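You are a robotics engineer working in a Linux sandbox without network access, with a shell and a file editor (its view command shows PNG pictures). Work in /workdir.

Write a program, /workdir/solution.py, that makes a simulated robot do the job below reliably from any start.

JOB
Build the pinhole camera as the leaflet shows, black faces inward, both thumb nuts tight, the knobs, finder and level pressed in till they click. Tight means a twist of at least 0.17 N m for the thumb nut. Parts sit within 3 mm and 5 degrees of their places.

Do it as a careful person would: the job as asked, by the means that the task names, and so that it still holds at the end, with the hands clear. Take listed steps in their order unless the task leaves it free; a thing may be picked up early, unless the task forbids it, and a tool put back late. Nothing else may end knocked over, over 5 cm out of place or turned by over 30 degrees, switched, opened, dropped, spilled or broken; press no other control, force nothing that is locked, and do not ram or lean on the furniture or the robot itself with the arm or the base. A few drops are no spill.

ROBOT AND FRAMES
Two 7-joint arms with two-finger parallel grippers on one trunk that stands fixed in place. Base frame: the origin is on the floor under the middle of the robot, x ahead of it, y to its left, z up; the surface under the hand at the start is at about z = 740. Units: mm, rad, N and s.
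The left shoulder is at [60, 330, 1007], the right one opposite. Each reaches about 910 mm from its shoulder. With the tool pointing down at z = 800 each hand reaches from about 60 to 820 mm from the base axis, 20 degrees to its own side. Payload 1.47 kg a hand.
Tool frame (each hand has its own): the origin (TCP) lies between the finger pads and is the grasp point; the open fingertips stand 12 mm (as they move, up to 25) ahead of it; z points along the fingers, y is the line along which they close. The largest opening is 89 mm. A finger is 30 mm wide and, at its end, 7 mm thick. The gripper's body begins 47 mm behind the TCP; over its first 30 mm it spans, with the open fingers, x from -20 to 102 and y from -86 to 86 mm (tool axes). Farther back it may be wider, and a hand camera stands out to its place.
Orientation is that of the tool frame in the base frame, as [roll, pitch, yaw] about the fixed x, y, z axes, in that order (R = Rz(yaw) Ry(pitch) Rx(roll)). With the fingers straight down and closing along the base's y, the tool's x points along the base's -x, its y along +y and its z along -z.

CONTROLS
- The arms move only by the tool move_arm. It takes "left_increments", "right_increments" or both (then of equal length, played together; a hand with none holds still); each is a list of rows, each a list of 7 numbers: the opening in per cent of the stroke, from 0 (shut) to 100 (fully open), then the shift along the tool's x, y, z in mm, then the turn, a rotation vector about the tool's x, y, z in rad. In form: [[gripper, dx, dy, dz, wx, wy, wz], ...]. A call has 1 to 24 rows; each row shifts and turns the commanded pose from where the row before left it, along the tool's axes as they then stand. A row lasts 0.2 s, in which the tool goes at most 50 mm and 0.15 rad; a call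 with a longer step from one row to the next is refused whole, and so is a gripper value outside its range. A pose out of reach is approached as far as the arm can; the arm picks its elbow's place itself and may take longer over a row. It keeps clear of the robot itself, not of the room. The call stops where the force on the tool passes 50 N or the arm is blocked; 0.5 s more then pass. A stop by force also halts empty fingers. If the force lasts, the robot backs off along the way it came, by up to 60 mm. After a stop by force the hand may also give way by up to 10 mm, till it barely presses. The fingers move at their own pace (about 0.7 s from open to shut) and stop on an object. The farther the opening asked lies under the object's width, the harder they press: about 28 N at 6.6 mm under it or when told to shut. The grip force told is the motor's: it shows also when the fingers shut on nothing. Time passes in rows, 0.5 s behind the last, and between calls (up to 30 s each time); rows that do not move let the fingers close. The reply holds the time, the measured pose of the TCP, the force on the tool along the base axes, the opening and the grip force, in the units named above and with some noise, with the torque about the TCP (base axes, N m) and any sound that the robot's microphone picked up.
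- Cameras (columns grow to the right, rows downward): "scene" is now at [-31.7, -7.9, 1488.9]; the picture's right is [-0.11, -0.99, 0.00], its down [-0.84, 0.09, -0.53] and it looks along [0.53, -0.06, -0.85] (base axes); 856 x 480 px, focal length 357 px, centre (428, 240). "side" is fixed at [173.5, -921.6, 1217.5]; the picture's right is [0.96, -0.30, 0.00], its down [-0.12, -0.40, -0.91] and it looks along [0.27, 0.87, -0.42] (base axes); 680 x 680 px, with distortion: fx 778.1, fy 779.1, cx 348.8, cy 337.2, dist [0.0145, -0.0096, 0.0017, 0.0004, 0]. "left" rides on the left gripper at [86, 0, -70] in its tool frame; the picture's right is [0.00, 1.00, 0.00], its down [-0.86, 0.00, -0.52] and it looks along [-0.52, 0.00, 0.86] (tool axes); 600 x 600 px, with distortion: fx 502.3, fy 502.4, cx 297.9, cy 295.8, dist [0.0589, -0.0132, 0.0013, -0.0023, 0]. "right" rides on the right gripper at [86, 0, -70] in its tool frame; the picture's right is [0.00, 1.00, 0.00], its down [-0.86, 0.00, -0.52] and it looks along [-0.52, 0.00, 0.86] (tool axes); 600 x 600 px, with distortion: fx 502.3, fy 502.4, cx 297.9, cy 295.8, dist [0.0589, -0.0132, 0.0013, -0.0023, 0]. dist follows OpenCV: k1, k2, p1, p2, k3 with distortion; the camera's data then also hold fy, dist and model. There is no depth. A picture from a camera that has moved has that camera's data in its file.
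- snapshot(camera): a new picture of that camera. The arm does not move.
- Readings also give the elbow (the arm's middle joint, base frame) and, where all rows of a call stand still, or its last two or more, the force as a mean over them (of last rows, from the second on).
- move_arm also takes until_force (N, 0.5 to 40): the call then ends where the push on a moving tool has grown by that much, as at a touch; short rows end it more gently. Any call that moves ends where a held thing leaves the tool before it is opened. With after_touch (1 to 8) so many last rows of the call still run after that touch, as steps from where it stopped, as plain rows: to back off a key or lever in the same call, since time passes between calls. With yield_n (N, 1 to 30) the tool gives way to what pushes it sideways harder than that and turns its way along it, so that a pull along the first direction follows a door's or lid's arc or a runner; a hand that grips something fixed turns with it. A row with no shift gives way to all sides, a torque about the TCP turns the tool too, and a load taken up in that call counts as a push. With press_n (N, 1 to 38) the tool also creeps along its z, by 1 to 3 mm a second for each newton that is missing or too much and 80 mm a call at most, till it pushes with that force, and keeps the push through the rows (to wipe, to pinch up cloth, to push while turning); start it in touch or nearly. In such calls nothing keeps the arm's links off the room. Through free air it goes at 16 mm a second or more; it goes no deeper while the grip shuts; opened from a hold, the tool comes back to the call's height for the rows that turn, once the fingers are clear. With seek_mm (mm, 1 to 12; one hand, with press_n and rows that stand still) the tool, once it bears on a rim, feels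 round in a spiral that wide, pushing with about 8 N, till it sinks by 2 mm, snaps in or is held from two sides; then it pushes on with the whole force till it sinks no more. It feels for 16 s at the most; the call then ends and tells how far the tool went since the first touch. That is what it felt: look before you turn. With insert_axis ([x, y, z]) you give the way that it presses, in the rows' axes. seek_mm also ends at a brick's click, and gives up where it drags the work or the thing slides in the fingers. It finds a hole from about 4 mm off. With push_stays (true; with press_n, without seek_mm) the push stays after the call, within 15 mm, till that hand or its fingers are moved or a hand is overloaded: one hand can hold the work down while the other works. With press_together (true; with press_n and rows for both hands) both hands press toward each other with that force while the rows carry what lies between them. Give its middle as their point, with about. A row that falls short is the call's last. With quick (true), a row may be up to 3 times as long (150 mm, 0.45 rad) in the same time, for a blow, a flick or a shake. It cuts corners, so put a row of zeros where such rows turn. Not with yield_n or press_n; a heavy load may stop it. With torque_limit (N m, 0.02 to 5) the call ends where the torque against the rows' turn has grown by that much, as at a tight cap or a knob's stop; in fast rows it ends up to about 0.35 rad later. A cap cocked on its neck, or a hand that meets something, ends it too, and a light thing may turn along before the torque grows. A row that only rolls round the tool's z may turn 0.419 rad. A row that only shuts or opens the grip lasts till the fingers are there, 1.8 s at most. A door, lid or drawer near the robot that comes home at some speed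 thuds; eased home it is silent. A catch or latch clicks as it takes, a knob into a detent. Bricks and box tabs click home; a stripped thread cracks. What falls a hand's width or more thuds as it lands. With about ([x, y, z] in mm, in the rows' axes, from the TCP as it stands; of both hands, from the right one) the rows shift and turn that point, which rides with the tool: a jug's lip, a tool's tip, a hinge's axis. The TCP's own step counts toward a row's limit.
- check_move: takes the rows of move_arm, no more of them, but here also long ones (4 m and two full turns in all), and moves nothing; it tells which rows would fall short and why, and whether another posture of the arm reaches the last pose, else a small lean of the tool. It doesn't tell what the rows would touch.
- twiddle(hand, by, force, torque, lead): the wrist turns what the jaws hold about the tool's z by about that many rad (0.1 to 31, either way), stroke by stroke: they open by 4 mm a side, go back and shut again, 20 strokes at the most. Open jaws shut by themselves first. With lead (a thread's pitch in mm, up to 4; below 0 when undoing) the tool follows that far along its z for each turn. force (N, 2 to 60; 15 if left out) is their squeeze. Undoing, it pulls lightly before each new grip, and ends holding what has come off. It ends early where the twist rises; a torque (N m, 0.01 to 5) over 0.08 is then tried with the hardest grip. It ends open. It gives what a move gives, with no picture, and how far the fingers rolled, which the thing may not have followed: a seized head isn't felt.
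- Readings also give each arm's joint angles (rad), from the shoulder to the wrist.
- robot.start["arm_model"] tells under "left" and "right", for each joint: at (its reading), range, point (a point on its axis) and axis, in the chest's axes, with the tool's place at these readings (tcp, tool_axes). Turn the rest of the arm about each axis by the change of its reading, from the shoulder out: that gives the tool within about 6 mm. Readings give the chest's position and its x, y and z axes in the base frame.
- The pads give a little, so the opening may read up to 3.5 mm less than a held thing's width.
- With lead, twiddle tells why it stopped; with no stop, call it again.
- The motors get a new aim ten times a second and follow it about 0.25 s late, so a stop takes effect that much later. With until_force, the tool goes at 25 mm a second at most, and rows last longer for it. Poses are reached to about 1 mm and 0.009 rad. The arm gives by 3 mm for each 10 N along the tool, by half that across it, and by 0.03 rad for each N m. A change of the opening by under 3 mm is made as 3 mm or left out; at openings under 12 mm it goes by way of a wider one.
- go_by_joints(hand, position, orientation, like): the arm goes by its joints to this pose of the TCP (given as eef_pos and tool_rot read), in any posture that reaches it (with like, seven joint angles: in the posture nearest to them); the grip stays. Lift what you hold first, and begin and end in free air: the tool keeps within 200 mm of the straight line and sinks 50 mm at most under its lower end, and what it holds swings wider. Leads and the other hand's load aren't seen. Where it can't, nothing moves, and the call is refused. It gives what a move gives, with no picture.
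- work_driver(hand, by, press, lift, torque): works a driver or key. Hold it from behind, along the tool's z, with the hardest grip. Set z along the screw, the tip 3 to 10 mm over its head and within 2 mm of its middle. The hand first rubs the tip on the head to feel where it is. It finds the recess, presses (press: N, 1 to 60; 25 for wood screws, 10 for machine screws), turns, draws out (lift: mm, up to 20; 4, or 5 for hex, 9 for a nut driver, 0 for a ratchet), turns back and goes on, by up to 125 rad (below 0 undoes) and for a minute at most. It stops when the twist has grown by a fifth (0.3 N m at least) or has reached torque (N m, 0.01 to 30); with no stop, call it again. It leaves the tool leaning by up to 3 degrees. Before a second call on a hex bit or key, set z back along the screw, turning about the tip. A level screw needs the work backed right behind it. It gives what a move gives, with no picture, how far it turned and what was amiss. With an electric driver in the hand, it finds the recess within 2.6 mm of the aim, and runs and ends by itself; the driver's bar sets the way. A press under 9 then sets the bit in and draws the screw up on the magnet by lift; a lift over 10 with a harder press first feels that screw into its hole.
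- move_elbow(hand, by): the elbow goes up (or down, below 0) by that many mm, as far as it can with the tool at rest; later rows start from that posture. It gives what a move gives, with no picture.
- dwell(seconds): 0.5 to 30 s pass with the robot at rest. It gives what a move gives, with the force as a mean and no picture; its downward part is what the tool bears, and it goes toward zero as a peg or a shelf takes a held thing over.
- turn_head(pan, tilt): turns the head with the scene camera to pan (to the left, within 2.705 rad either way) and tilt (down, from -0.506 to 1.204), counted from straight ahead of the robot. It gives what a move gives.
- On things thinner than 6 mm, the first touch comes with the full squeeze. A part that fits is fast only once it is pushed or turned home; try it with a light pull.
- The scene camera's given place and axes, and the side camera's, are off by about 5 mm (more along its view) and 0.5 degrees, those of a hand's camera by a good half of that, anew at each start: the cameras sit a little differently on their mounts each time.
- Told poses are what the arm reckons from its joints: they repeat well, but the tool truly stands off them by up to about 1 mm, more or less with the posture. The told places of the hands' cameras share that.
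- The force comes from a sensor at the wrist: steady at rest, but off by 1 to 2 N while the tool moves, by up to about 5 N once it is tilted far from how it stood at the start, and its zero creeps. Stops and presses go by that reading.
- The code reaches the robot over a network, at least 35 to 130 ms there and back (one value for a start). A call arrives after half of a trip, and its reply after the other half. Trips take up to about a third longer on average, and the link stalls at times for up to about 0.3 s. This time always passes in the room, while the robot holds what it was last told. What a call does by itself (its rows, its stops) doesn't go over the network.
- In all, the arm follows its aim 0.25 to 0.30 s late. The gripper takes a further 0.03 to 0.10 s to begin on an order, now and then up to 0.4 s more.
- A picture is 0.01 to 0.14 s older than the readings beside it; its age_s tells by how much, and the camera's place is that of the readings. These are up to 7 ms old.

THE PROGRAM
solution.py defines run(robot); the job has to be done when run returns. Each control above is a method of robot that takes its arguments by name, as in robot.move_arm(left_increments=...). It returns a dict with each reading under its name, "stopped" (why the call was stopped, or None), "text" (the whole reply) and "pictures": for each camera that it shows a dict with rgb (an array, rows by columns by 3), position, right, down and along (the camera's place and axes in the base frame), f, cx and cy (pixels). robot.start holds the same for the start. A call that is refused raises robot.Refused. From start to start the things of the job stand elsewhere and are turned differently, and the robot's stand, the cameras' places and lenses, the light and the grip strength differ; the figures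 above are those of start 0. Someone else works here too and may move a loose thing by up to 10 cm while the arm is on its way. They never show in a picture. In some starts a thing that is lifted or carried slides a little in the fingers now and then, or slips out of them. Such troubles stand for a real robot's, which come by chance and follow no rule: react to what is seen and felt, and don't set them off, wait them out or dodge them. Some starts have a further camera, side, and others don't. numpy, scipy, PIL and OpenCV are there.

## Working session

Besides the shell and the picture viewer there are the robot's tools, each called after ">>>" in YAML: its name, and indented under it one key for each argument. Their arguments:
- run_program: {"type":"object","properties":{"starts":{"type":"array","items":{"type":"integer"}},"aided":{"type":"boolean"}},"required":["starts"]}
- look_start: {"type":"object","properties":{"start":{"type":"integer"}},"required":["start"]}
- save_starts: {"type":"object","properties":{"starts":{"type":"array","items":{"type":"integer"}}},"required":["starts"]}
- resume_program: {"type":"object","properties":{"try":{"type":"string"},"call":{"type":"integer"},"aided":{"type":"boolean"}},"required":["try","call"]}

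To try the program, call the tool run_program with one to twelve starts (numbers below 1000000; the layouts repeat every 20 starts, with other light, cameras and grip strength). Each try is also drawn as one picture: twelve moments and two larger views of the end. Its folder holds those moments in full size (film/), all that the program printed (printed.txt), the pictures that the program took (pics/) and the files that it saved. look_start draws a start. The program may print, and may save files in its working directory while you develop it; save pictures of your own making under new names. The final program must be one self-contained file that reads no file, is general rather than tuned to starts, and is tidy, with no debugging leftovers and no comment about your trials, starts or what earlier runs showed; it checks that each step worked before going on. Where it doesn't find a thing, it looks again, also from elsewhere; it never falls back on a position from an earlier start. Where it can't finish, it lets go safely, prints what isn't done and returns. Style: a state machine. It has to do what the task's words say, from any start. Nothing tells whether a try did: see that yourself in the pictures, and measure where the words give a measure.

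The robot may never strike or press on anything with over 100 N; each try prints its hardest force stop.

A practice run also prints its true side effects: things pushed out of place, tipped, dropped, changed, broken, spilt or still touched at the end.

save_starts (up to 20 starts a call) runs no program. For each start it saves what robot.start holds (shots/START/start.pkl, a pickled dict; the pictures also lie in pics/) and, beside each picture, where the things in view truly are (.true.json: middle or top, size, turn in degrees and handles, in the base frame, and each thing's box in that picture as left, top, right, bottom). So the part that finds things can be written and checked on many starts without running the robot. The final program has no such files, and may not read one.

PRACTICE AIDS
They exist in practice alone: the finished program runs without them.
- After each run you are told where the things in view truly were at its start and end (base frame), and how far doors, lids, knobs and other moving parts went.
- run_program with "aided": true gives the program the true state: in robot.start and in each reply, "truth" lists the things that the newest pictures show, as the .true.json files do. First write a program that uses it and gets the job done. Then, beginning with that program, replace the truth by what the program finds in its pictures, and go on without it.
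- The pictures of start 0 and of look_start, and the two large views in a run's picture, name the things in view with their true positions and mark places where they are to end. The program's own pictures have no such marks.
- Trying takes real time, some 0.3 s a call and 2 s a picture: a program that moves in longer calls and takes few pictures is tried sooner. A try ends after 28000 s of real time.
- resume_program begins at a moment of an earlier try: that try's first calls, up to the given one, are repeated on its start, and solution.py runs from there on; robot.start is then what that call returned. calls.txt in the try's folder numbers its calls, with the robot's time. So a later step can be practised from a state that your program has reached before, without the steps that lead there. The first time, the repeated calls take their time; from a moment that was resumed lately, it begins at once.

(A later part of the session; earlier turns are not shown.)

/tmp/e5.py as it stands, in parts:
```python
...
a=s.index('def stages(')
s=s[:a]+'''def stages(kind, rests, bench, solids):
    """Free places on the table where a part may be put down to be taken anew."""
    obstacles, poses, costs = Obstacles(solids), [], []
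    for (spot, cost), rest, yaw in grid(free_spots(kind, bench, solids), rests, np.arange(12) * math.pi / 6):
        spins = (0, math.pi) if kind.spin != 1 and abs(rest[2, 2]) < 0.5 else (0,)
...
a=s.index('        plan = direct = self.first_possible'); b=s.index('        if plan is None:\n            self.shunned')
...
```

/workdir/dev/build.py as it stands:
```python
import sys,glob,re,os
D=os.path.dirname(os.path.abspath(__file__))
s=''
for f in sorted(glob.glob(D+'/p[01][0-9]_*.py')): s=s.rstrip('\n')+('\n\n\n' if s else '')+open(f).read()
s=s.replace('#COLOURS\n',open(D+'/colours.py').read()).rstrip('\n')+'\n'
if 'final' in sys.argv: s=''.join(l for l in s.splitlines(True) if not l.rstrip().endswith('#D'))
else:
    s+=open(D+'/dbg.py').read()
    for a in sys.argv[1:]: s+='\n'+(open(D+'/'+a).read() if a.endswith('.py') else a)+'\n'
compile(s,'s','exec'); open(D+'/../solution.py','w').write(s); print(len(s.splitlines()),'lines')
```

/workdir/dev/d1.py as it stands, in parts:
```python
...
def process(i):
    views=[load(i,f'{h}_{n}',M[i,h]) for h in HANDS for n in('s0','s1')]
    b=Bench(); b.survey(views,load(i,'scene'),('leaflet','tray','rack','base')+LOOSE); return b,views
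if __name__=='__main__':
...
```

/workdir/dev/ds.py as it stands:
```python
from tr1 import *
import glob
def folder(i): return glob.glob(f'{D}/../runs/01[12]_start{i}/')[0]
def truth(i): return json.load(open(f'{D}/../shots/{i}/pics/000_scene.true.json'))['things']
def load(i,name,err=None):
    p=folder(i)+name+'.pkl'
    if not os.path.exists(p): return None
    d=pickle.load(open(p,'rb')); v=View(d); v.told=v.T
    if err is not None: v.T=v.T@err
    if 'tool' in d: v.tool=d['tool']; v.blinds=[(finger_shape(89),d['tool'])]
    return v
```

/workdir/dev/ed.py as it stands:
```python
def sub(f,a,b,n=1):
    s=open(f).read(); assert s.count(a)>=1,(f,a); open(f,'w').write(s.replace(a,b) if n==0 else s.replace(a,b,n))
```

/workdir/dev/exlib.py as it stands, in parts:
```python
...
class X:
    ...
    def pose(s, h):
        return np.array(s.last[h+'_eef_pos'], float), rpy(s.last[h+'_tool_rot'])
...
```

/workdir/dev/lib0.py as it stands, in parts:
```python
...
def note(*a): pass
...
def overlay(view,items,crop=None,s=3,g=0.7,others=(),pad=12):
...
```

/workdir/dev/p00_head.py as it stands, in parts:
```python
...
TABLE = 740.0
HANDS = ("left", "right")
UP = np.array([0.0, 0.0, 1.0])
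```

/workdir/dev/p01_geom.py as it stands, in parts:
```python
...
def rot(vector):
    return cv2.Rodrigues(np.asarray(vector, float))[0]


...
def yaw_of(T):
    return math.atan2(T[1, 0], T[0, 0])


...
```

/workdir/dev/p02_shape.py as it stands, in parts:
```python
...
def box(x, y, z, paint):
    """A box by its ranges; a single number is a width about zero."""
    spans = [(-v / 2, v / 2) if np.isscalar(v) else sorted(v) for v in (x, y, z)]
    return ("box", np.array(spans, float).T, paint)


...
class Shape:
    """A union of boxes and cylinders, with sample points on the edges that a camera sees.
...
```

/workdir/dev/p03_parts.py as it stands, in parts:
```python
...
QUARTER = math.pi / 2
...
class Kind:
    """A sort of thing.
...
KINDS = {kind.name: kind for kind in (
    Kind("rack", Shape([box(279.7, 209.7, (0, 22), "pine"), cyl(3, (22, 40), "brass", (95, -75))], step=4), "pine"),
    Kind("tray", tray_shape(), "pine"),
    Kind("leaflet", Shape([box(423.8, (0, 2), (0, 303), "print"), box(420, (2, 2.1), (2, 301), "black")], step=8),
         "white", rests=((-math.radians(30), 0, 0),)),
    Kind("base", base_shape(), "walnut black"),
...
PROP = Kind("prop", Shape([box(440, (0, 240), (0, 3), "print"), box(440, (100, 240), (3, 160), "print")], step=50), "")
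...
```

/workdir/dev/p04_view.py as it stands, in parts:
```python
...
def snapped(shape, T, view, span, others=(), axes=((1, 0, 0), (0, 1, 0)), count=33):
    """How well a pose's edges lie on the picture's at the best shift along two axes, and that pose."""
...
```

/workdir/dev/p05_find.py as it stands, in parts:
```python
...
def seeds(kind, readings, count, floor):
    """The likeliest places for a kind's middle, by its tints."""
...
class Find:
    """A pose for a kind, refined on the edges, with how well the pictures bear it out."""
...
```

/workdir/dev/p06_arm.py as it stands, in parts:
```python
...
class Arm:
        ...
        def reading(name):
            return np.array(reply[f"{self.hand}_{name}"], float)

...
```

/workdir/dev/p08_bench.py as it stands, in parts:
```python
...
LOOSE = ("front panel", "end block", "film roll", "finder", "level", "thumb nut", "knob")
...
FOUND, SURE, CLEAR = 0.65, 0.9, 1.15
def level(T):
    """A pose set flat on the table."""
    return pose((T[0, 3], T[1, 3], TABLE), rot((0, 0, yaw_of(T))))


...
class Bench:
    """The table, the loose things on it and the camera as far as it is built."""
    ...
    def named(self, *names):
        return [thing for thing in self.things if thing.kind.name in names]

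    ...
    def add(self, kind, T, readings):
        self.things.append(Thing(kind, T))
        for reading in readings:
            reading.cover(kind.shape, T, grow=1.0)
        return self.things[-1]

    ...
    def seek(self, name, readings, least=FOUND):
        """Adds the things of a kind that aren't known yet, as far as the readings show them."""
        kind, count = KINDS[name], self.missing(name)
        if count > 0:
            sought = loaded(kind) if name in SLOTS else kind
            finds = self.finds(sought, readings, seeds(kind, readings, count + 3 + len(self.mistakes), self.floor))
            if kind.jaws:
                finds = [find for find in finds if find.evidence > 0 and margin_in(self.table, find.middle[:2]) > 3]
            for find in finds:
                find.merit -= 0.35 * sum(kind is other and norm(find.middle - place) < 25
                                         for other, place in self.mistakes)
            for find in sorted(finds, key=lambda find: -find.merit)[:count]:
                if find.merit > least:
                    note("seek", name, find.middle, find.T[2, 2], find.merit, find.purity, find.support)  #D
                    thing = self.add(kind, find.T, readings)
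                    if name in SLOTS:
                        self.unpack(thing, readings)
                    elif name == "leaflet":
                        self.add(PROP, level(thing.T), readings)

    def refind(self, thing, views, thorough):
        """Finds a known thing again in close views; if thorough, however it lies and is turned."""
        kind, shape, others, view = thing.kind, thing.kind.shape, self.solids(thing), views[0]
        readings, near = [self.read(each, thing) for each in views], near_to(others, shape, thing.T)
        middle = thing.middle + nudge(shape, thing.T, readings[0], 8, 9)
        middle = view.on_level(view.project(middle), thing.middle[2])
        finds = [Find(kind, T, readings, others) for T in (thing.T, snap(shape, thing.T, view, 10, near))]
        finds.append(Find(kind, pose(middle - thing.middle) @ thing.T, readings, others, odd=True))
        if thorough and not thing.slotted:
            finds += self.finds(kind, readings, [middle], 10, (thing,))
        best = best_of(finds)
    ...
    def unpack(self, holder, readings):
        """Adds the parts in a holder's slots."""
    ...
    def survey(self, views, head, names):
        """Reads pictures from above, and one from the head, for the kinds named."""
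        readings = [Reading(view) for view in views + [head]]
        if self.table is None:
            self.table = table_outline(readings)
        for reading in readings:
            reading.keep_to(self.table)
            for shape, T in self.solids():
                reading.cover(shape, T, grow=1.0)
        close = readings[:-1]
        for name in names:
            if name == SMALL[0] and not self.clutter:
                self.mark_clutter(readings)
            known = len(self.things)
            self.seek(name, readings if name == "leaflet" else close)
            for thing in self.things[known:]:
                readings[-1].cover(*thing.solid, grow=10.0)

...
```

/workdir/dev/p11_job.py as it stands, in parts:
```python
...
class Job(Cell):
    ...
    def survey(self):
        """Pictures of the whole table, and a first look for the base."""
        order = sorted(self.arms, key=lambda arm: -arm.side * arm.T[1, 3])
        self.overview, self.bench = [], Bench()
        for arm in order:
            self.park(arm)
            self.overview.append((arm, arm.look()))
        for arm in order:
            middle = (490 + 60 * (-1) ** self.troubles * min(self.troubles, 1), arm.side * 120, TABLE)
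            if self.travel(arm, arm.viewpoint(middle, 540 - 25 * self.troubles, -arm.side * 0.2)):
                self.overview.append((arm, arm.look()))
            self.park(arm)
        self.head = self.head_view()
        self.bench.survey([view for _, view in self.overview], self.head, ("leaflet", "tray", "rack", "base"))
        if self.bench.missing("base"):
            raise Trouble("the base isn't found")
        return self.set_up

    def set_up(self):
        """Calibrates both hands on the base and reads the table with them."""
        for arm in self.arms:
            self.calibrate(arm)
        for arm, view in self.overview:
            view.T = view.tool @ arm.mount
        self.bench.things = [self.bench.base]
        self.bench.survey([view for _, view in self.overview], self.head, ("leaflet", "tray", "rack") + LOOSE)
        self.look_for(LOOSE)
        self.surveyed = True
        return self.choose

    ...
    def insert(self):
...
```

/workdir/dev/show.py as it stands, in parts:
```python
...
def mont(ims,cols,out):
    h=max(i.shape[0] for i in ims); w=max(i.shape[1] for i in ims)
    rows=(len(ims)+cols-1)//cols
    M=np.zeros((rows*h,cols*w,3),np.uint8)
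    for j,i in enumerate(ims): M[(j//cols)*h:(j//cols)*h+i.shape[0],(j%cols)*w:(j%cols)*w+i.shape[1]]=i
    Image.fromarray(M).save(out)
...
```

```bash
cd /workdir/dev; export OMP_NUM_THREADS=1; python - <<'E'
from ed import sub
sub('p08_bench.py','''                        self.unpack(thing, readings)
                    elif name == "leaflet":
                        self.add(PROP, level(thing.T), readings)
''','''                        self.unpack(thing, readings)

    def seek_leaflet(self, readings):
        """Adds the leaflet, which faces the robot, by its outline in the last reading."""
        kind, view = KINDS["leaflet"], readings[-1].view
        tried = [snapped(kind.shape, pose((x, y, TABLE + 1), rot((yaw - QUARTER) * UP) @ kind.rests[0]), view, 160, count=55)
                 for x, y, _ in seeds(kind, readings, 3, self.floor) for yaw in np.linspace(-0.24, 0.24, 7)]
        finds = [Find(kind, T, readings) for _, T in sorted(tried, key=lambda item: -item[0])[:4]]
        for find in sorted(finds, key=lambda find: -find.merit)[:1]:
            note("seek leaflet", find.T[:3, 3], yaw_of(find.T), find.merit, find.purity, find.support)  #D
            if find.merit > FOUND:
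                self.add(kind, find.T, readings)
                self.add(PROP, level(find.T), readings)
''')
sub('p08_bench.py','''        close = readings[:-1]
        for name in names:
''','''        self.seek_leaflet(readings)
        for name in names:
''')
sub('p08_bench.py','''self.seek(name, readings if name == "leaflet" else close)''','''self.seek(name, readings[:-1])''')
sub('p08_bench.py','''"""Reads pictures from above, and one from the head, for the kinds named."""''','''"""Reads pictures from above, and one from the head, for the leaflet and the kinds named."""''')
sub('p11_job.py','''("leaflet", "tray", "rack", "base")''','''("tray", "rack", "base")''')
sub('p11_job.py','''("leaflet", "tray", "rack") + LOOSE''','''("tray", "rack") + LOOSE''')
sub('d1.py',"('leaflet','tray'","('tray'")
E
cat > /tmp/t4.py <<'E'
import sys; sys.path.insert(0,'/workdir/dev')
from ds import *
from show import *
import lib0,time
lib0.note=lambda *a: print(*[np.round(x,2) if not isinstance(x,str) else x for x in a],end=' ')
M=pickle.load(open('/workdir/dev/mounts.pkl','rb'))
ims=[]
for i in range(20,40):
    views=[load(i,f'{h}_{n}',M[i,h]) for h in HANDS for n in('s0','s1')]; head=load(i,'scene'); t=time.time()
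    b=Bench(); b.survey(views,head,()); print(i,round(time.time()-t,1))
    ims.append(overlay(head,[t.solid for t in b.things[:1]],(200,0,680,300),.6))
mont(ims,5,'/workdir/v/a.png')
E
python /tmp/t4.py
```

```text
seek leaflet [684.41 -73.55 740.99] -1.58 1.57 0.89 0.68 20 1.8
seek leaflet [660.76 149.49 741.32] -1.65 1.47 0.87 0.6 21 1.7
seek leaflet [792.39  88.49 741.1 ] -1.57 1.72 0.86 0.86 22 1.0
seek leaflet [780.7   54.57 740.99] -1.53 1.45 0.69 0.76 23 1.4
seek leaflet [717.69 -22.68 740.98] -1.58 1.05 0.65 0.4 24 1.4
seek leaflet [694.66  70.62 740.95] -1.63 1.33 0.83 0.51 25 1.7
seek leaflet [667.58   6.48 741.24] -1.44 1.44 0.88 0.56 26 1.8
seek leaflet [726.31  40.   740.94] -1.48 1.35 0.89 0.45 27 1.4
seek leaflet [659.6   97.49 740.9 ] -1.65 1.48 0.87 0.61 28 1.8
seek leaflet [ 742.7  -111.69  740.99] -1.59 1.34 0.83 0.51 29 1.4
seek leaflet [720.26  51.67 740.86] -1.59 1.46 0.84 0.62 30 1.3
seek leaflet [780.3   -1.17 740.99] -1.5 1.42 0.93 0.49 31 1.4
seek leaflet [758.75  77.62 741.07] -1.57 1.34 0.8 0.54 32 1.4
seek leaflet [727.44  -5.02 741.13] -1.54 1.64 0.83 0.81 33 1.8
seek leaflet [656.78 -64.01 740.91] -1.65 1.0 0.68 0.32 34 1.9
seek leaflet [ 706.39 -138.63  740.98] -1.48 1.62 0.82 0.8 35 1.7
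seek leaflet [753.33 -96.58 741.17] -1.63 1.52 0.86 0.66 36 1.0
seek leaflet [ 685.81 -135.21  740.98] -1.53 1.08 0.79 0.29 37 1.7
seek leaflet [781.26 -15.66 741.01] -1.6 1.71 0.93 0.77 38 1.4
seek leaflet [709.4  126.95 741.04] -1.39 1.34 0.81 0.53 39 1.8
```

View /workdir/v/a.png

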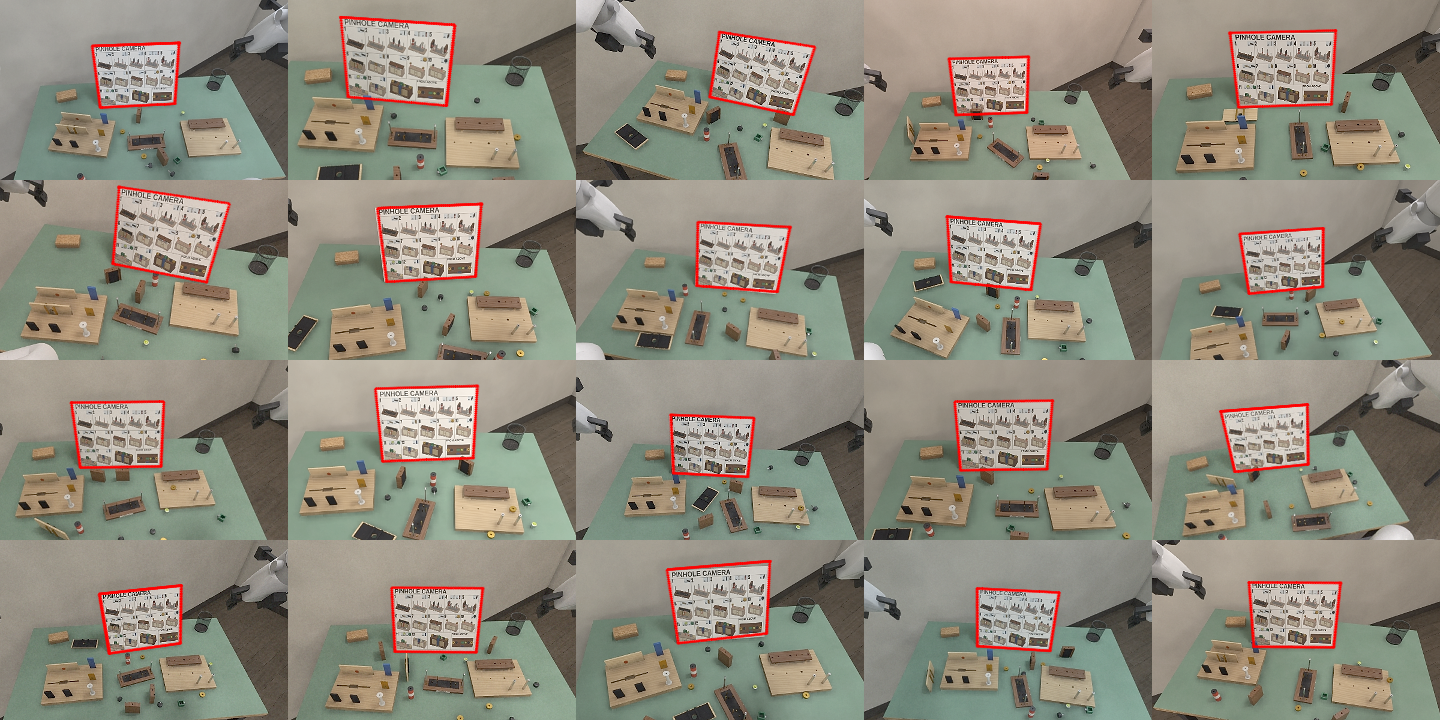

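```bash
cd /workdir/dev; export OMP_NUM_THREADS=1; python - <<'E'
from ed import sub
sub('p03_parts.py','''    Kind("leaflet", Shape([box(423.8, (0, 2), (0, 303), "print"), box(420, (2, 2.1), (2, 301), "black")], step=8),
         "white", rests=((-math.radians(30), 0, 0),)),''','''    Kind("leaflet", Shape([box(423.8, (0, 2), (0, 303), "print")], step=8), "white", [(-math.radians(30), 0, 0)]),''')
E
(timeout 570 python d1.py 22 23 24 30 > /tmp/o1.txt 2>&1 &  timeout 570 python d1.py 31 34 38 > /tmp/o2.txt 2>&1; wait); grep -v '^seek' /tmp/o1.txt /tmp/o2.txt | cut -d: -f2- | cut -c1-420; python build.py; rm -rf old5; mkdir old5; cp p*.py dbg.py old5/
```

```text
22 9s cl[(908, -360, 44), (912, 542, 60)] |tray 1.45 (1.12) |rack 1.61 |base 1.70 |front p 1.48 |end blo 1.61 1.50 (1.21) |film ro 1.42 |finder 0.88 |level 0.70 |thumb n 1.53 1.41 |knob 1.47 1.42 (0.97) []
23 12s cl[(911, -455, 40), (894, 440, 60)] |tray 1.52 (1.11) |rack 1.66 |base 1.70 (0.57) |front p 1.41 (0.65) |end blo 1.67 1.50 |film ro 1.43 |finder 1.55 |level 1.06 (0.72) |thumb n 1.54 1.24 (0.71) |knob 1.58 1.16 []
24 10s cl[(832, 344, 26), (838, -498, 42)] |tray 1.41 (0.92) |rack 1.61 |base 1.54 (0.57) |front p 1.27 (0.40) |end blo 1.54 1.33 (0.90) |film ro 1.38 |finder 0.82 (0.53) |level 0.88 (0.49) |thumb n 1.36!214/49 1.35 (1.22) |knob 1.60 1.30 (0.62) []
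30 9s cl[(851, -409, 40), (846, 480, 60)] |tray 1.40 (1.12) |rack 1.55 |base 1.60 |front p 0.56!3/179 |end blo 1.41 1.31 |film ro 1.46 |finder 0.93 (0.47) |level 0.80 |thumb n 1.57 1.21 (0.55) |knob 1.42 1.35 (0.90) ['front panel']
31 12s cl[(896, -407, 40), (890, 476, 60)] |tray 1.42 (1.14) |rack 1.57 |base 1.44 |front p 1.46 |end blo 1.50 1.39 |film ro 1.34 |finder 0.83 |level 0.62 (0.56) |thumb n 1.44 1.42 (1.06) |knob 1.31 1.30 ['level']
34 8s cl[(772, 384, 40), (789, -522, 34), (236, 514, 36)] |tray 1.38 (1.07) |rack 1.70 (0.66) |base 1.73 |front p 1.40 (0.67) |end blo 1.53 1.39 (0.58) |film ro 1.59 |finder 0.75 |level 0.84 |thumb n 1.54 1.34 (0.72) |knob 1.43 1.37 (1.22) []
38 11s cl[(910, -502, 41), (907, 387, 60)] |tray 1.48 (1.08) |rack 1.55 |base 1.45 |front p 0.87!32/0 |end blo 1.55 1.33 |film ro 1.46 |finder 0.86 |level 0.57 |thumb n 1.36 1.27 (0.88) |knob 1.54 1.33 (0.93) ['level']
2699 lines
```

>>> run_program:
  starts: [53,54,55,56,57,58,59,45,60,61,62,63]

```text
start 53: the program ran to its end; ended at 2149 s after 1169 calls; force stops 0; side effects: none; picture: runs/026_start53/film.png
truly, at the start (base frame, mm): camera base middle [493.0, -57.0, 790.0], turned -91.0 degrees; end block middle [341.0, -60.0, 775.0], turned 174.0 degrees; light baffle middle [451.0, 383.0, 778.0], turned -4.0 degrees; film roller middle [432.0, -355.0, 790.0], turned -86.0 degrees; end block middle [655.0, 76.0, 775.0], turned 144.0 degrees; light baffle middle [445.0, 303.0, 778.0], turned -4.0 degrees; film roller middle [437.0, -415.0, 790.0], turned -86.0 degrees; film roll middle [371.0, 282.0, 772.0], turned 132.0 degrees; empty spool middle [438.0, 194.0, 794.0], turned -94.0 degrees; front panel middle [352.0, 428.0, 749.0], turned -87.0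 degrees; window panel middle [602.0, 327.0, 779.0], turned -94.0 degrees; pinhole plate middle [517.0, 188.0, 778.0], turned -94.0 degrees; sliding shutter middle [591.0, 183.0, 792.0], turned -94.0 degrees; top plate middle [572.0, -310.0, 772.0], turned -86.0 degrees; thumb nut middle [372.0, -477.0, 747.0], turned 28.0 degrees; thumb nut middle [590.0, -125.0, 747.0], turned 134.0 degrees
truly, at the end (base frame, mm): camera base middle [492.0, -52.0, 790.0], turned -93.0 degrees; end block middle [488.0, -132.0, 789.0], turned -92.0 degrees; light baffle middle [484.0, -83.0, 788.0], turned -93.0 degrees; film roller middle [509.0, -22.0, 786.0], turned -76.0 degrees; end block middle [496.0, 28.0, 789.0], turned 87.0 degrees; light baffle middle [487.0, -21.0, 788.0], turned 86.0 degrees; film roller middle [506.0, -84.0, 786.0], turned -66.0 degrees; film roll middle [495.0, 0.0, 786.0], turned -175.0 degrees; empty spool middle [490.0, -105.0, 786.0], turned -115.0 degrees; front panel middle [467.0, -52.0, 789.0], turned 87.0 degrees; window panel middle [517.0, -53.0, 789.0], turned 87.0 degrees; pinhole plate middle [472.0, -52.0, 788.0], turned -93.0 degrees; sliding shutter middle [462.0, -51.0, 802.0], turned -93.0 degrees; top plate middle [492.0, -52.0, 828.0], turned -93.0 degrees; thumb nut middle [488.0, -132.0, 839.0], turned 33.0 degrees; thumb nut middle [496.0, 28.0, 839.0], turned 138.0 degrees
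unjam: the front panel sticks 66.4 mm over its seat
unjam: the front panel sticks 35.0 mm over its seat
unjam: the front panel sticks 60.1 mm over its seat
verify: the thumb nut isn't seen on its seat
inspect: the thumb nut isn't where it was seen
grip: the thumb nut can't be lifted
verify: the thumb nut isn't seen on its seat
grip: the knob can't be lifted
approach: the shutter doesn't lie as it did
The camera is built.

start 54: the program ran to its end; ended at 1447 s after 774 calls; force stops 0; side effects: none; picture: runs/026_start54/film.png
truly, at the start (base frame, mm): camera base middle [286.0, -178.0, 790.0], turned -97.0 degrees; end block middle [380.0, 12.0, 775.0], turned 98.0 degrees; light baffle middle [363.0, 361.0, 778.0], turned -1.0 degrees; film roller middle [385.0, -360.0, 790.0], turned -90.0 degrees; end block middle [615.0, 54.0, 775.0], turned 45.0 degrees; light baffle middle [361.0, 281.0, 778.0], turned -1.0 degrees; film roller middle [386.0, -420.0, 790.0], turned -90.0 degrees; film roll middle [276.0, 223.0, 772.0], turned -74.0 degrees; empty spool middle [359.0, 171.0, 794.0], turned -91.0 degrees; front panel middle [601.0, 226.0, 775.0], turned -114.0 degrees; window panel middle [517.0, 312.0, 779.0], turned -91.0 degrees; pinhole plate middle [438.0, 169.0, 778.0], turned -91.0 degrees; sliding shutter middle [512.0, 167.0, 792.0], turned -91.0 degrees; top plate middle [527.0, -325.0, 772.0], turned -90.0 degrees; thumb nut middle [389.0, -107.0, 747.0], turned 146.0 degrees; thumb nut middle [324.0, -497.0, 747.0], turned 54.0 degrees
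truly, at the end (base frame, mm): camera base middle [291.0, -179.0, 790.0], turned -98.0 degrees; end block middle [302.0, -100.0, 789.0], turned 82.0 degrees; light baffle middle [280.0, -208.0, 788.0], turned -97.0 degrees; film roller middle [311.0, -150.0, 786.0], turned -64.0 degrees; end block middle [280.0, -258.0, 789.0], turned -96.0 degrees; light baffle middle [289.0, -147.0, 788.0], turned 83.0 degrees; film roller middle [303.0, -211.0, 786.0], turned -70.0 degrees; film roll middle [298.0, -126.0, 786.0], turned 164.0 degrees; empty spool middle [284.0, -232.0, 786.0], turned -154.0 degrees; front panel middle [266.0, -176.0, 789.0], turned -98.0 degrees; window panel middle [316.0, -182.0, 789.0], turned 82.0 degrees; pinhole plate middle [271.0, -177.0, 788.0], turned -98.0 degrees; sliding shutter middle [261.0, -175.0, 802.0], turned -98.0 degrees; top plate middle [291.0, -179.0, 828.0], turned -98.0 degrees; thumb nut middle [302.0, -99.0, 839.0], turned 104.0 degrees; thumb nut middle [280.0, -258.0, 839.0], turned 81.0 degrees
inspect: the level isn't where it was seen
inspect: the level isn't where it was seen
The camera is built.

start 55: the program ran to its end; ended at 1423 s after 766 calls; force stops 0; side effects: none; picture: runs/026_start55/film.png
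truly, at the start (base frame, mm): camera base middle [506.0, -61.0, 790.0], turned 103.0 degrees; end block middle [381.0, -125.0, 775.0], turned 83.0 degrees; light baffle middle [413.0, 342.0, 778.0], turned 1.0 degrees; film roller middle [430.0, -360.0, 790.0], turned -90.0 degrees; end block middle [319.0, -30.0, 775.0], turned 172.0 degrees; light baffle middle [415.0, 262.0, 778.0], turned 1.0 degrees; film roller middle [430.0, -420.0, 790.0], turned -90.0 degrees; film roll middle [608.0, -28.0, 772.0], turned -130.0 degrees; empty spool middle [418.0, 152.0, 794.0], turned -89.0 degrees; front panel middle [770.0, 214.0, 749.0], turned -95.0 degrees; window panel middle [569.0, 300.0, 779.0], turned -89.0 degrees; pinhole plate middle [497.0, 154.0, 778.0], turned -89.0 degrees; sliding shutter middle [572.0, 155.0, 792.0], turned -89.0 degrees; top plate middle [572.0, -325.0, 772.0], turned -90.0 degrees; thumb nut middle [635.0, -111.0, 747.0], turned -122.0 degrees; thumb nut middle [368.0, -370.0, 747.0], turned -31.0 degrees
truly, at the end (base frame, mm): camera base middle [506.0, -62.0, 790.0], turned 103.0 degrees; end block middle [525.0, -140.0, 789.0], turned -78.0 degrees; light baffle middle [506.0, -30.0, 788.0], turned 104.0 degrees; film roller middle [498.0, -95.0, 786.0], turned -71.0 degrees; end block middle [488.0, 16.0, 789.0], turned 102.0 degrees; light baffle middle [520.0, -90.0, 788.0], turned 104.0 degrees; film roller middle [484.0, -36.0, 786.0], turned -65.0 degrees; film roll middle [519.0, -113.0, 786.0], turned 118.0 degrees; empty spool middle [494.0, -11.0, 786.0], turned -102.0 degrees; front panel middle [531.0, -57.0, 789.0], turned 104.0 degrees; window panel middle [482.0, -67.0, 789.0], turned -76.0 degrees; pinhole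 plate middle [527.0, -58.0, 788.0], turned -76.0 degrees; sliding shutter middle [535.0, -56.0, 802.0], turned -76.0 degrees; top plate middle [506.0, -62.0, 828.0], turned 104.0 degrees; thumb nut middle [487.0, 16.0, 839.0], turned -113.0 degrees; thumb nut middle [525.0, -140.0, 839.0], turned 33.0 degrees
inspect: the thumb nut isn't where it was seen
approach: the knob isn't seen before the fingers
The camera is built.

start 56: the program ran to its end; ended at 712 s after 500 calls; force stops 0; side effects: none; picture: runs/026_start56/film.png
truly, at the start (base frame, mm): camera base middle [527.0, -121.0, 790.0], turned -100.0 degrees; end block middle [733.0, 171.0, 775.0], turned 102.0 degrees; light baffle middle [451.0, 337.0, 778.0], turned -7.0 degrees; film roller middle [480.0, -410.0, 790.0], turned -90.0 degrees; end block middle [751.0, -394.0, 775.0], turned -123.0 degrees; light baffle middle [441.0, 258.0, 778.0], turned -7.0 degrees; film roller middle [480.0, -470.0, 790.0], turned -90.0 degrees; film roll middle [471.0, 28.0, 772.0], turned 36.0 degrees; empty spool middle [428.0, 148.0, 794.0], turned -97.0 degrees; front panel middle [630.0, 45.0, 775.0], turned -179.0 degrees; window panel middle [599.0, 274.0, 779.0], turned -97.0 degrees; pinhole plate middle [507.0, 139.0, 778.0], turned -97.0 degrees; sliding shutter middle [581.0, 130.0, 792.0], turned -97.0 degrees; top plate middle [622.0, -375.0, 772.0], turned -90.0 degrees; thumb nut middle [403.0, -301.0, 747.0], turned 36.0 degrees; thumb nut middle [351.0, -170.0, 747.0], turned 97.0 degrees
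truly, at the end (base frame, mm): camera base middle [528.0, -125.0, 790.0], turned -101.0 degrees; end block middle [544.0, -46.0, 789.0], turned 79.0 degrees; light baffle middle [516.0, -153.0, 788.0], turned -102.0 degrees; film roller middle [550.0, -97.0, 786.0], turned -64.0 degrees; end block middle [512.0, -203.0, 789.0], turned -101.0 degrees; light baffle middle [528.0, -93.0, 788.0], turned -102.0 degrees; film roller middle [538.0, -158.0, 786.0], turned -41.0 degrees; film roll middle [539.0, -73.0, 786.0], turned -71.0 degrees; empty spool middle [517.0, -177.0, 786.0], turned -118.0 degrees; front panel middle [504.0, -120.0, 789.0], turned -102.0 degrees; window panel middle [553.0, -130.0, 789.0], turned 78.0 degrees; pinhole plate middle [509.0, -121.0, 788.0], turned -102.0 degrees; sliding shutter middle [580.0, 131.0, 792.0], turned -97.0 degrees; top plate middle [529.0, -124.0, 837.0], turned -100.0 degrees; thumb nut middle [403.0, -301.0, 747.0], turned 36.0 degrees; thumb nut middle [351.0, -170.0, 747.0], turned 97.0 degrees
verify: the top plate isn't seen on its seat
make_plan: no way to take the top plate
inspect: the top plate isn't where it was seen
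make_plan: no way to take the top plate
make_plan: no way to take the top plate
make_plan: no way to take the top plate
inspect: the top plate isn't where it was seen
inspect: the top plate isn't where it was seen
make_plan: no way to take the top plate
Not done: top plate, thumb nut, thumb nut, knob, knob, level, finder, shutter

start 57: the program ran to its end; ended at 396 s after 300 calls; force stops 0; side effects: none; picture: runs/026_start57/film.png
truly, at the start (base frame, mm): camera base middle [333.0, -130.0, 790.0], turned 18.0 degrees; end block middle [274.0, 162.0, 775.0], turned -33.0 degrees; light baffle middle [412.0, 297.0, 778.0], turned 14.0 degrees; film roller middle [391.0, -450.0, 790.0], turned -89.0 degrees; end block middle [554.0, -130.0, 775.0], turned 126.0 degrees; light baffle middle [432.0, 220.0, 778.0], turned 14.0 degrees; film roller middle [391.0, -510.0, 790.0], turned -89.0 degrees; film roll middle [500.0, 10.0, 772.0], turned 31.0 degrees; empty spool middle [458.0, 113.0, 794.0], turned -76.0 degrees; front panel middle [302.0, 21.0, 749.0], turned -71.0 degrees; window panel middle [574.0, 291.0, 779.0], turned -76.0 degrees; pinhole plate middle [535.0, 132.0, 778.0], turned -76.0 degrees; sliding shutter middle [607.0, 150.0, 792.0], turned -76.0 degrees; top plate middle [532.0, -414.0, 772.0], turned -89.0 degrees; thumb nut middle [437.0, 25.0, 747.0], turned -121.0 degrees; thumb nut middle [345.0, -428.0, 747.0], turned 1.0 degrees
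truly, at the end (base frame, mm): camera base middle [333.0, -130.0, 790.0], turned 18.0 degrees; end block middle [274.0, 162.0, 775.0], turned -33.0 degrees; light baffle middle [365.0, -127.0, 788.0], turned 18.0 degrees; film roller middle [299.0, -125.0, 786.0], turned -42.0 degrees; end block middle [554.0, -130.0, 775.0], turned 126.0 degrees; light baffle middle [306.0, -146.0, 788.0], turned 17.0 degrees; film roller middle [358.0, -106.0, 786.0], turned -29.0 degrees; film roll middle [284.0, -147.0, 786.0], turned 88.0 degrees; empty spool middle [468.0, 114.0, 794.0], turned -69.0 degrees; front panel middle [302.0, 21.0, 749.0], turned -71.0 degrees; window panel middle [574.0, 291.0, 779.0], turned -76.0 degrees; pinhole plate middle [536.0, 132.0, 778.0], turned -76.0 degrees; sliding shutter middle [607.0, 150.0, 792.0], turned -76.0 degrees; top plate middle [532.0, -414.0, 772.0], turned -90.0 degrees; thumb nut middle [437.0, 25.0, 747.0], turned -121.0 degrees; thumb nut middle [345.0, -428.0, 747.0], turned 1.0 degrees
grip: the grip missed
grip: the grip missed
grip: the grip missed
grip: the grip missed
grip: the grip missed
grip: the grip missed
grip: the grip missed
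grip: the grip missed
grip: the grip missed
Not done: spool, end block, end block, front panel, window panel, pinhole plate, top plate, thumb nut, thumb nut, knob, knob, level, finder, shutter

start 58: the program ran to its end; ended at 1585 s after 793 calls; force stops 0; side effects: none; picture: runs/026_start58/film.png
truly, at the start (base frame, mm): camera base middle [476.0, -67.0, 790.0], turned 10.0 degrees; end block middle [729.0, -317.0, 775.0], turned 2.0 degrees; light baffle middle [493.0, 284.0, 778.0], turned 2.0 degrees; film roller middle [442.0, -317.0, 790.0], turned -96.0 degrees; end block middle [649.0, -125.0, 775.0], turned -90.0 degrees; light baffle middle [496.0, 204.0, 778.0], turned 2.0 degrees; film roller middle [436.0, -377.0, 790.0], turned -96.0 degrees; film roll middle [349.0, -110.0, 772.0], turned -167.0 degrees; empty spool middle [501.0, 94.0, 794.0], turned -88.0 degrees; front panel middle [515.0, 385.0, 775.0], turned 10.0 degrees; window panel middle [650.0, 245.0, 779.0], turned -88.0 degrees; pinhole plate middle [580.0, 97.0, 778.0], turned -88.0 degrees; sliding shutter middle [654.0, 100.0, 792.0], turned -88.0 degrees; top plate middle [587.0, -297.0, 772.0], turned -96.0 degrees; thumb nut middle [652.0, -186.0, 747.0], turned 72.0 degrees; thumb nut middle [610.0, 12.0, 747.0], turned 156.0 degrees
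truly, at the end (base frame, mm): camera base middle [478.0, -66.0, 790.0], turned 10.0 degrees; end block middle [557.0, -51.0, 789.0], turned 11.0 degrees; light baffle middle [510.0, -66.0, 788.0], turned 10.0 degrees; film roller middle [445.0, -55.0, 786.0], turned -35.0 degrees; end block middle [400.0, -80.0, 789.0], turned -170.0 degrees; light baffle middle [449.0, -77.0, 788.0], turned -171.0 degrees; film roller middle [506.0, -44.0, 786.0], turned -9.0 degrees; film roll middle [427.0, -75.0, 786.0], turned 35.0 degrees; empty spool middle [530.0, -57.0, 786.0], turned -79.0 degrees; front panel middle [483.0, -90.0, 789.0], turned 10.0 degrees; window panel middle [474.0, -41.0, 789.0], turned -170.0 degrees; pinhole plate middle [482.0, -85.0, 788.0], turned -170.0 degrees; sliding shutter middle [654.0, 100.0, 792.0], turned -88.0 degrees; top plate middle [478.0, -65.0, 828.0], turned 10.0 degrees; thumb nut middle [557.0, -52.0, 839.0], turned -13.0 degrees; thumb nut middle [400.0, -79.0, 839.0], turned 148.0 degrees
carry: no way to carry the knob
grip: the grip missed
make_plan: no way to take the finder
make_plan: no way to take the finder
make_plan: no way to take the finder
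make_plan: no way to take the finder
make_plan: no way to take the finder
make_plan: no way to take the finder
make_plan: no way to take the finder
make_plan: no way to take the finder
make_plan: no way to take the finder
Not done: finder, shutter

start 59: the program ran to its end; ended at 1615 s after 800 calls; force stops 0; side effects: none; picture: runs/026_start59/film.png
truly, at the start (base frame, mm): camera base middle [470.0, 20.0, 790.0], turned -1.0 degrees; end block middle [364.0, 221.0, 775.0], turned -114.0 degrees; light baffle middle [454.0, 477.0, 778.0], turned 1.0 degrees; film roller middle [430.0, -260.0, 790.0], turned -90.0 degrees; end block middle [324.0, -131.0, 775.0], turned -139.0 degrees; light baffle middle [455.0, 397.0, 778.0], turned 1.0 degrees; film roller middle [430.0, -320.0, 790.0], turned -90.0 degrees; film roll middle [336.0, 388.0, 772.0], turned 150.0 degrees; empty spool middle [457.0, 287.0, 794.0], turned -89.0 degrees; front panel middle [534.0, 433.0, 779.0], turned -89.0 degrees; window panel middle [609.0, 434.0, 779.0], turned -89.0 degrees; pinhole plate middle [536.0, 288.0, 778.0], turned -89.0 degrees; sliding shutter middle [610.0, 289.0, 792.0], turned -89.0 degrees; top plate middle [572.0, -225.0, 772.0], turned -90.0 degrees; thumb nut middle [347.0, 37.0, 747.0], turned -91.0 degrees; thumb nut middle [548.0, -349.0, 765.0], turned 92.0 degrees
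truly, at the end (base frame, mm): camera base middle [471.0, 15.0, 790.0], turned -5.0 degrees; end block middle [550.0, 7.0, 789.0], turned -5.0 degrees; light baffle middle [501.0, 5.0, 788.0], turned -5.0 degrees; film roller middle [441.0, 33.0, 786.0], turned -11.0 degrees; end block middle [391.0, 21.0, 789.0], turned 174.0 degrees; light baffle middle [439.0, 11.0, 788.0], turned -6.0 degrees; film roller middle [503.0, 27.0, 786.0], turned -24.0 degrees; film roll middle [418.0, 19.0, 787.0], turned -5.0 degrees; empty spool middle [523.0, 10.0, 786.0], turned -122.0 degrees; front panel middle [469.0, -11.0, 789.0], turned -5.0 degrees; window panel middle [473.0, 39.0, 789.0], turned 175.0 degrees; pinhole plate middle [470.0, -7.0, 788.0], turned 175.0 degrees; sliding shutter middle [609.0, 289.0, 792.0], turned -89.0 degrees; top plate middle [470.0, 14.0, 828.0], turned -5.0 degrees; thumb nut middle [391.0, 22.0, 839.0], turned -137.0 degrees; thumb nut middle [550.0, 7.0, 839.0], turned 106.0 degrees
carry: the part has slipped out of the fingers
unjam: the pinhole plate sticks 64.9 mm over its seat
inspect: the pinhole plate isn't where it was seen
carry: the part has slipped out of the fingers
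approach: the knob isn't seen before the fingers
inspect: the knob isn't where it was seen
make_plan: no way to take the finder
make_plan: no way to take the finder
make_plan: no way to take the finder
make_plan: no way to take the finder
make_plan: no way to take the finder
make_plan: no way to take the finder
make_plan: no way to take the finder
make_plan: no way to take the finder
make_plan: no way to take the finder
Not done: finder, shutter

start 45: the program ran to its end; ended at 733 s after 481 calls; force stops 0; side effects: none; picture: runs/026_start45/film.png
truly, at the start (base frame, mm): camera base middle [426.0, 107.0, 790.0], turned -100.0 degrees; end block middle [597.0, 249.0, 775.0], turned 34.0 degrees; light baffle middle [292.0, 460.0, 778.0], turned 7.0 degrees; film roller middle [455.0, -175.0, 790.0], turned -89.0 degrees; end block middle [534.0, 120.0, 775.0], turned -97.0 degrees; light baffle middle [301.0, 381.0, 778.0], turned 7.0 degrees; film roller middle [457.0, -235.0, 790.0], turned -89.0 degrees; film roll middle [612.0, 73.0, 772.0], turned 8.0 degrees; empty spool middle [314.0, 272.0, 794.0], turned -83.0 degrees; front panel middle [377.0, 425.0, 779.0], turned -83.0 degrees; window panel middle [451.0, 434.0, 779.0], turned -83.0 degrees; pinhole plate middle [393.0, 281.0, 778.0], turned -83.0 degrees; sliding shutter middle [467.0, 290.0, 792.0], turned -83.0 degrees; top plate middle [597.0, -136.0, 772.0], turned -89.0 degrees; thumb nut middle [297.0, -149.0, 747.0], turned -148.0 degrees; thumb nut middle [319.0, -319.0, 747.0], turned 85.0 degrees
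truly, at the end (base frame, mm): camera base middle [426.0, 109.0, 790.0], turned -101.0 degrees; end block middle [412.0, 30.0, 789.0], turned -100.0 degrees; light baffle middle [414.0, 79.0, 788.0], turned -101.0 degrees; film roller middle [448.0, 136.0, 786.0], turned -55.0 degrees; end block middle [441.0, 187.0, 789.0], turned 80.0 degrees; light baffle middle [426.0, 140.0, 788.0], turned 79.0 degrees; film roller middle [436.0, 75.0, 786.0], turned -56.0 degrees; film roll middle [436.0, 161.0, 786.0], turned 93.0 degrees; empty spool middle [416.0, 56.0, 786.0], turned -115.0 degrees; front panel middle [402.0, 112.0, 789.0], turned -101.0 degrees; window panel middle [451.0, 104.0, 789.0], turned 79.0 degrees; pinhole plate middle [407.0, 111.0, 788.0], turned -100.0 degrees; sliding shutter middle [466.0, 290.0, 792.0], turned -83.0 degrees; top plate middle [428.0, 109.0, 837.0], turned -100.0 degrees; thumb nut middle [297.0, -149.0, 747.0], turned -148.0 degrees; thumb nut middle [319.0, -319.0, 747.0], turned 85.0 degrees
grip: the grip missed
verify: the top plate isn't seen on its seat
make_plan: no way to take the top plate
make_plan: no way to take the top plate
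make_plan: no way to take the top plate
make_plan: no way to take the top plate
make_plan: no way to take the top plate
make_plan: no way to take the top plate
make_plan: no way to take the top plate
make_plan: no way to take the top plate
Not done: top plate, thumb nut, thumb nut, knob, knob, level, finder, shutter

start 60: the program ran to its end; ended at 1588 s after 897 calls; force stops 0; side effects: none; picture: runs/026_start60/film.png
truly, at the start (base frame, mm): camera base middle [430.0, -100.0, 790.0], turned -90.0 degrees; end block middle [330.0, -160.0, 775.0], turned 109.0 degrees; light baffle middle [441.0, 316.0, 778.0], turned -13.0 degrees; film roller middle [356.0, -448.0, 790.0], turned -91.0 degrees; end block middle [587.0, -79.0, 775.0], turned 77.0 degrees; light baffle middle [424.0, 238.0, 778.0], turned -13.0 degrees; film roller middle [355.0, -508.0, 790.0], turned -91.0 degrees; film roll middle [256.0, 193.0, 772.0], turned -66.0 degrees; empty spool middle [399.0, 130.0, 794.0], turned -103.0 degrees; front panel middle [509.0, 254.0, 779.0], turned -103.0 degrees; window panel middle [582.0, 237.0, 779.0], turned -103.0 degrees; pinhole plate middle [476.0, 113.0, 778.0], turned -103.0 degrees; sliding shutter middle [549.0, 96.0, 792.0], turned -103.0 degrees; top plate middle [499.0, -416.0, 772.0], turned -91.0 degrees; thumb nut middle [501.0, 12.0, 747.0], turned -26.0 degrees; thumb nut middle [351.0, -80.0, 747.0], turned 151.0 degrees
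truly, at the end (base frame, mm): camera base middle [431.0, -100.0, 790.0], turned -89.0 degrees; end block middle [434.0, -180.0, 789.0], turned -88.0 degrees; light baffle middle [425.0, -131.0, 788.0], turned -87.0 degrees; film roller middle [446.0, -69.0, 786.0], turned -79.0 degrees; end block middle [430.0, -20.0, 789.0], turned 92.0 degrees; light baffle middle [424.0, -69.0, 788.0], turned 92.0 degrees; film roller middle [448.0, -130.0, 786.0], turned -80.0 degrees; film roll middle [430.0, -47.0, 786.0], turned -177.0 degrees; empty spool middle [433.0, -153.0, 787.0], turned -114.0 degrees; front panel middle [407.0, -101.0, 789.0], turned -89.0 degrees; window panel middle [457.0, -99.0, 789.0], turned 91.0 degrees; pinhole plate middle [411.0, -102.0, 788.0], turned -89.0 degrees; sliding shutter middle [401.0, -101.0, 802.0], turned -89.0 degrees; top plate middle [432.0, -100.0, 828.0], turned -88.0 degrees; thumb nut middle [429.0, -20.0, 839.0], turned -52.0 degrees; thumb nut middle [433.0, -180.0, 839.0], turned -98.0 degrees
carry: the part has slipped out of the fingers
carry: the part has slipped out of the fingers
grip: the part has slipped out of the fingers
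grip: the part has slipped out of the fingers
grip: the part has slipped out of the fingers
inspect: the thumb nut isn't where it was seen
inspect: the thumb nut isn't where it was seen
The camera is built.

start 61: the program ran to its end; ended at 1184 s after 611 calls; force stops 0; side effects: none; picture: runs/026_start61/film.png
truly, at the start (base frame, mm): camera base middle [464.0, 74.0, 790.0], turned 88.0 degrees; end block middle [281.0, 109.0, 775.0], turned 99.0 degrees; light baffle middle [438.0, 444.0, 778.0], turned -2.0 degrees; film roller middle [380.0, -210.0, 790.0], turned -90.0 degrees; end block middle [278.0, -223.0, 775.0], turned 6.0 degrees; light baffle middle [435.0, 364.0, 778.0], turned -2.0 degrees; film roller middle [380.0, -270.0, 790.0], turned -90.0 degrees; film roll middle [351.0, 39.0, 772.0], turned -140.0 degrees; empty spool middle [432.0, 255.0, 794.0], turned -92.0 degrees; front panel middle [303.0, 314.0, 749.0], turned 96.0 degrees; window panel middle [591.0, 394.0, 779.0], turned -92.0 degrees; pinhole plate middle [511.0, 252.0, 778.0], turned -92.0 degrees; sliding shutter middle [585.0, 249.0, 792.0], turned -92.0 degrees; top plate middle [522.0, -175.0, 772.0], turned -90.0 degrees; thumb nut middle [481.0, -316.0, 747.0], turned 118.0 degrees; thumb nut middle [261.0, -130.0, 747.0], turned -52.0 degrees
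truly, at the end (base frame, mm): camera base middle [464.0, 71.0, 790.0], turned 86.0 degrees; end block middle [459.0, -9.0, 789.0], turned -94.0 degrees; light baffle middle [473.0, 102.0, 788.0], turned -94.0 degrees; film roller middle [447.0, 41.0, 786.0], turned -63.0 degrees; end block middle [470.0, 151.0, 789.0], turned 86.0 degrees; light baffle middle [469.0, 40.0, 788.0], turned 85.0 degrees; film roller middle [450.0, 103.0, 786.0], turned -28.0 degrees; film roll middle [461.0, 18.0, 786.0], turned 149.0 degrees; empty spool middle [468.0, 124.0, 786.0], turned -118.0 degrees; front panel middle [490.0, 69.0, 789.0], turned 86.0 degrees; window panel middle [440.0, 73.0, 789.0], turned -94.0 degrees; pinhole plate middle [485.0, 69.0, 788.0], turned -94.0 degrees; sliding shutter middle [585.0, 249.0, 792.0], turned -92.0 degrees; top plate middle [464.0, 71.0, 828.0], turned 86.0 degrees; thumb nut middle [500.0, 173.0, 747.0], turned -106.0 degrees; thumb nut middle [459.0, -9.0, 839.0], turned -13.0 degrees
verify: the thumb nut isn't seen on its seat
make_plan: no way to take the thumb nut
make_plan: no way to take the thumb nut
make_plan: no way to take the thumb nut
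make_plan: no way to take the thumb nut
make_plan: no way to take the thumb nut
make_plan: no way to take the thumb nut
make_plan: no way to take the thumb nut
make_plan: no way to take the thumb nut
Not done: thumb nut, knob, knob, level, finder, shutter, tightening a thumb nut

start 62: the program ran to its end; ended at 1727 s after 1032 calls; force stops 0; side effects: none; picture: runs/026_start62/film.png
truly, at the start (base frame, mm): camera base middle [437.0, 84.0, 790.0], turned -153.0 degrees; end block middle [725.0, -74.0, 775.0], turned 167.0 degrees; light baffle middle [550.0, 519.0, 778.0], turned -1.0 degrees; film roller middle [497.0, -214.0, 790.0], turned -86.0 degrees; end block middle [635.0, 226.0, 775.0], turned 54.0 degrees; light baffle middle [549.0, 439.0, 778.0], turned -1.0 degrees; film roller middle [502.0, -274.0, 790.0], turned -86.0 degrees; film roll middle [521.0, 221.0, 772.0], turned 90.0 degrees; empty spool middle [548.0, 329.0, 794.0], turned -91.0 degrees; front panel middle [428.0, 539.0, 749.0], turned 69.0 degrees; window panel middle [705.0, 472.0, 779.0], turned -91.0 degrees; pinhole plate middle [627.0, 328.0, 778.0], turned -91.0 degrees; sliding shutter middle [702.0, 327.0, 792.0], turned -91.0 degrees; top plate middle [636.0, -168.0, 772.0], turned -86.0 degrees; thumb nut middle [362.0, -168.0, 747.0], turned -101.0 degrees; thumb nut middle [345.0, -49.0, 747.0], turned -77.0 degrees
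truly, at the end (base frame, mm): camera base middle [441.0, 82.0, 790.0], turned -154.0 degrees; end block middle [369.0, 48.0, 789.0], turned -154.0 degrees; light baffle middle [410.0, 75.0, 788.0], turned 25.0 degrees; film roller middle [476.0, 81.0, 786.0], turned -64.0 degrees; end block middle [513.0, 117.0, 789.0], turned 25.0 degrees; light baffle middle [466.0, 102.0, 788.0], turned -155.0 degrees; film roller middle [420.0, 55.0, 786.0], turned -45.0 degrees; film roll middle [489.0, 105.0, 786.0], turned 140.0 degrees; empty spool middle [393.0, 60.0, 786.0], turned -128.0 degrees; front panel middle [431.0, 105.0, 789.0], turned 25.0 degrees; window panel middle [452.0, 60.0, 789.0], turned 25.0 degrees; pinhole plate middle [433.0, 101.0, 788.0], turned -154.0 degrees; sliding shutter middle [695.0, 322.0, 792.0], turned -91.0 degrees; top plate middle [441.0, 82.0, 828.0], turned -155.0 degrees; thumb nut middle [369.0, 48.0, 839.0], turned -103.0 degrees; thumb nut middle [513.0, 117.0, 839.0], turned -106.0 degrees
carry: the part has slipped out of the fingers
grip: the knob can't be lifted
grip: the part has slipped out of the fingers
approach: the shutter isn't seen before the fingers
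inspect: the shutter isn't where it was seen
search: no shutter is found
search: no shutter is found
inspect: the shutter isn't where it was seen
search: no shutter is found
search: no shutter is found
search: no shutter is found
search: no shutter is found
Not done: shutter

start 63: the program ran to its end; ended at 1709 s after 1048 calls; force stops 0; side effects: none; picture: runs/026_start63/film.png
truly, at the start (base frame, mm): camera base middle [493.0, -31.0, 790.0], turned -133.0 degrees; end block middle [740.0, 126.0, 775.0], turned -1.0 degrees; light baffle middle [480.0, 385.0, 778.0], turned 0.0 degrees; film roller middle [480.0, -310.0, 790.0], turned -90.0 degrees; end block middle [335.0, -179.0, 775.0], turned -2.0 degrees; light baffle middle [480.0, 305.0, 778.0], turned 0.0 degrees; film roller middle [480.0, -370.0, 790.0], turned -90.0 degrees; film roll middle [677.0, 47.0, 772.0], turned 128.0 degrees; empty spool middle [480.0, 195.0, 794.0], turned -90.0 degrees; front panel middle [622.0, 471.0, 775.0], turned 19.0 degrees; window panel middle [635.0, 340.0, 779.0], turned -90.0 degrees; pinhole plate middle [559.0, 195.0, 778.0], turned -90.0 degrees; sliding shutter middle [634.0, 195.0, 792.0], turned -90.0 degrees; top plate middle [622.0, -275.0, 772.0], turned -90.0 degrees; thumb nut middle [597.0, 102.0, 747.0], turned -139.0 degrees; thumb nut middle [404.0, -191.0, 747.0], turned 102.0 degrees
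truly, at the end (base frame, mm): camera base middle [493.0, -33.0, 790.0], turned -132.0 degrees; end block middle [548.0, 25.0, 789.0], turned 48.0 degrees; light baffle middle [468.0, -52.0, 788.0], turned 48.0 degrees; film roller middle [526.0, -21.0, 786.0], turned -78.0 degrees; end block middle [440.0, -93.0, 789.0], turned -132.0 degrees; light baffle middle [510.0, -6.0, 788.0], turned -132.0 degrees; film roller middle [484.0, -67.0, 786.0], turned -58.0 degrees; film roll middle [529.0, 5.0, 786.0], turned 28.0 degrees; empty spool middle [458.0, -73.0, 786.0], turned -113.0 degrees; front panel middle [475.0, -17.0, 789.0], turned -132.0 degrees; window panel middle [512.0, -51.0, 789.0], turned 48.0 degrees; pinhole plate middle [478.0, -21.0, 788.0], turned -132.0 degrees; sliding shutter middle [633.0, 195.0, 792.0], turned -90.0 degrees; top plate middle [494.0, -33.0, 828.0], turned -132.0 degrees; thumb nut middle [547.0, 26.0, 839.0], turned -171.0 degrees; thumb nut middle [439.0, -92.0, 839.0], turned 92.0 degrees
tighten: the thumb nut isn't tight yet
carry: no way to carry the knob
carry: no way to carry the knob
make_plan: no way to take the knob
make_plan: no way to take the knob
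make_plan: no way to take the knob
make_plan: no way to take the knob
make_plan: no way to take the knob
make_plan: no way to take the knob
make_plan: no way to take the knob
Not done: knob, knob, level, finder, shutter
```

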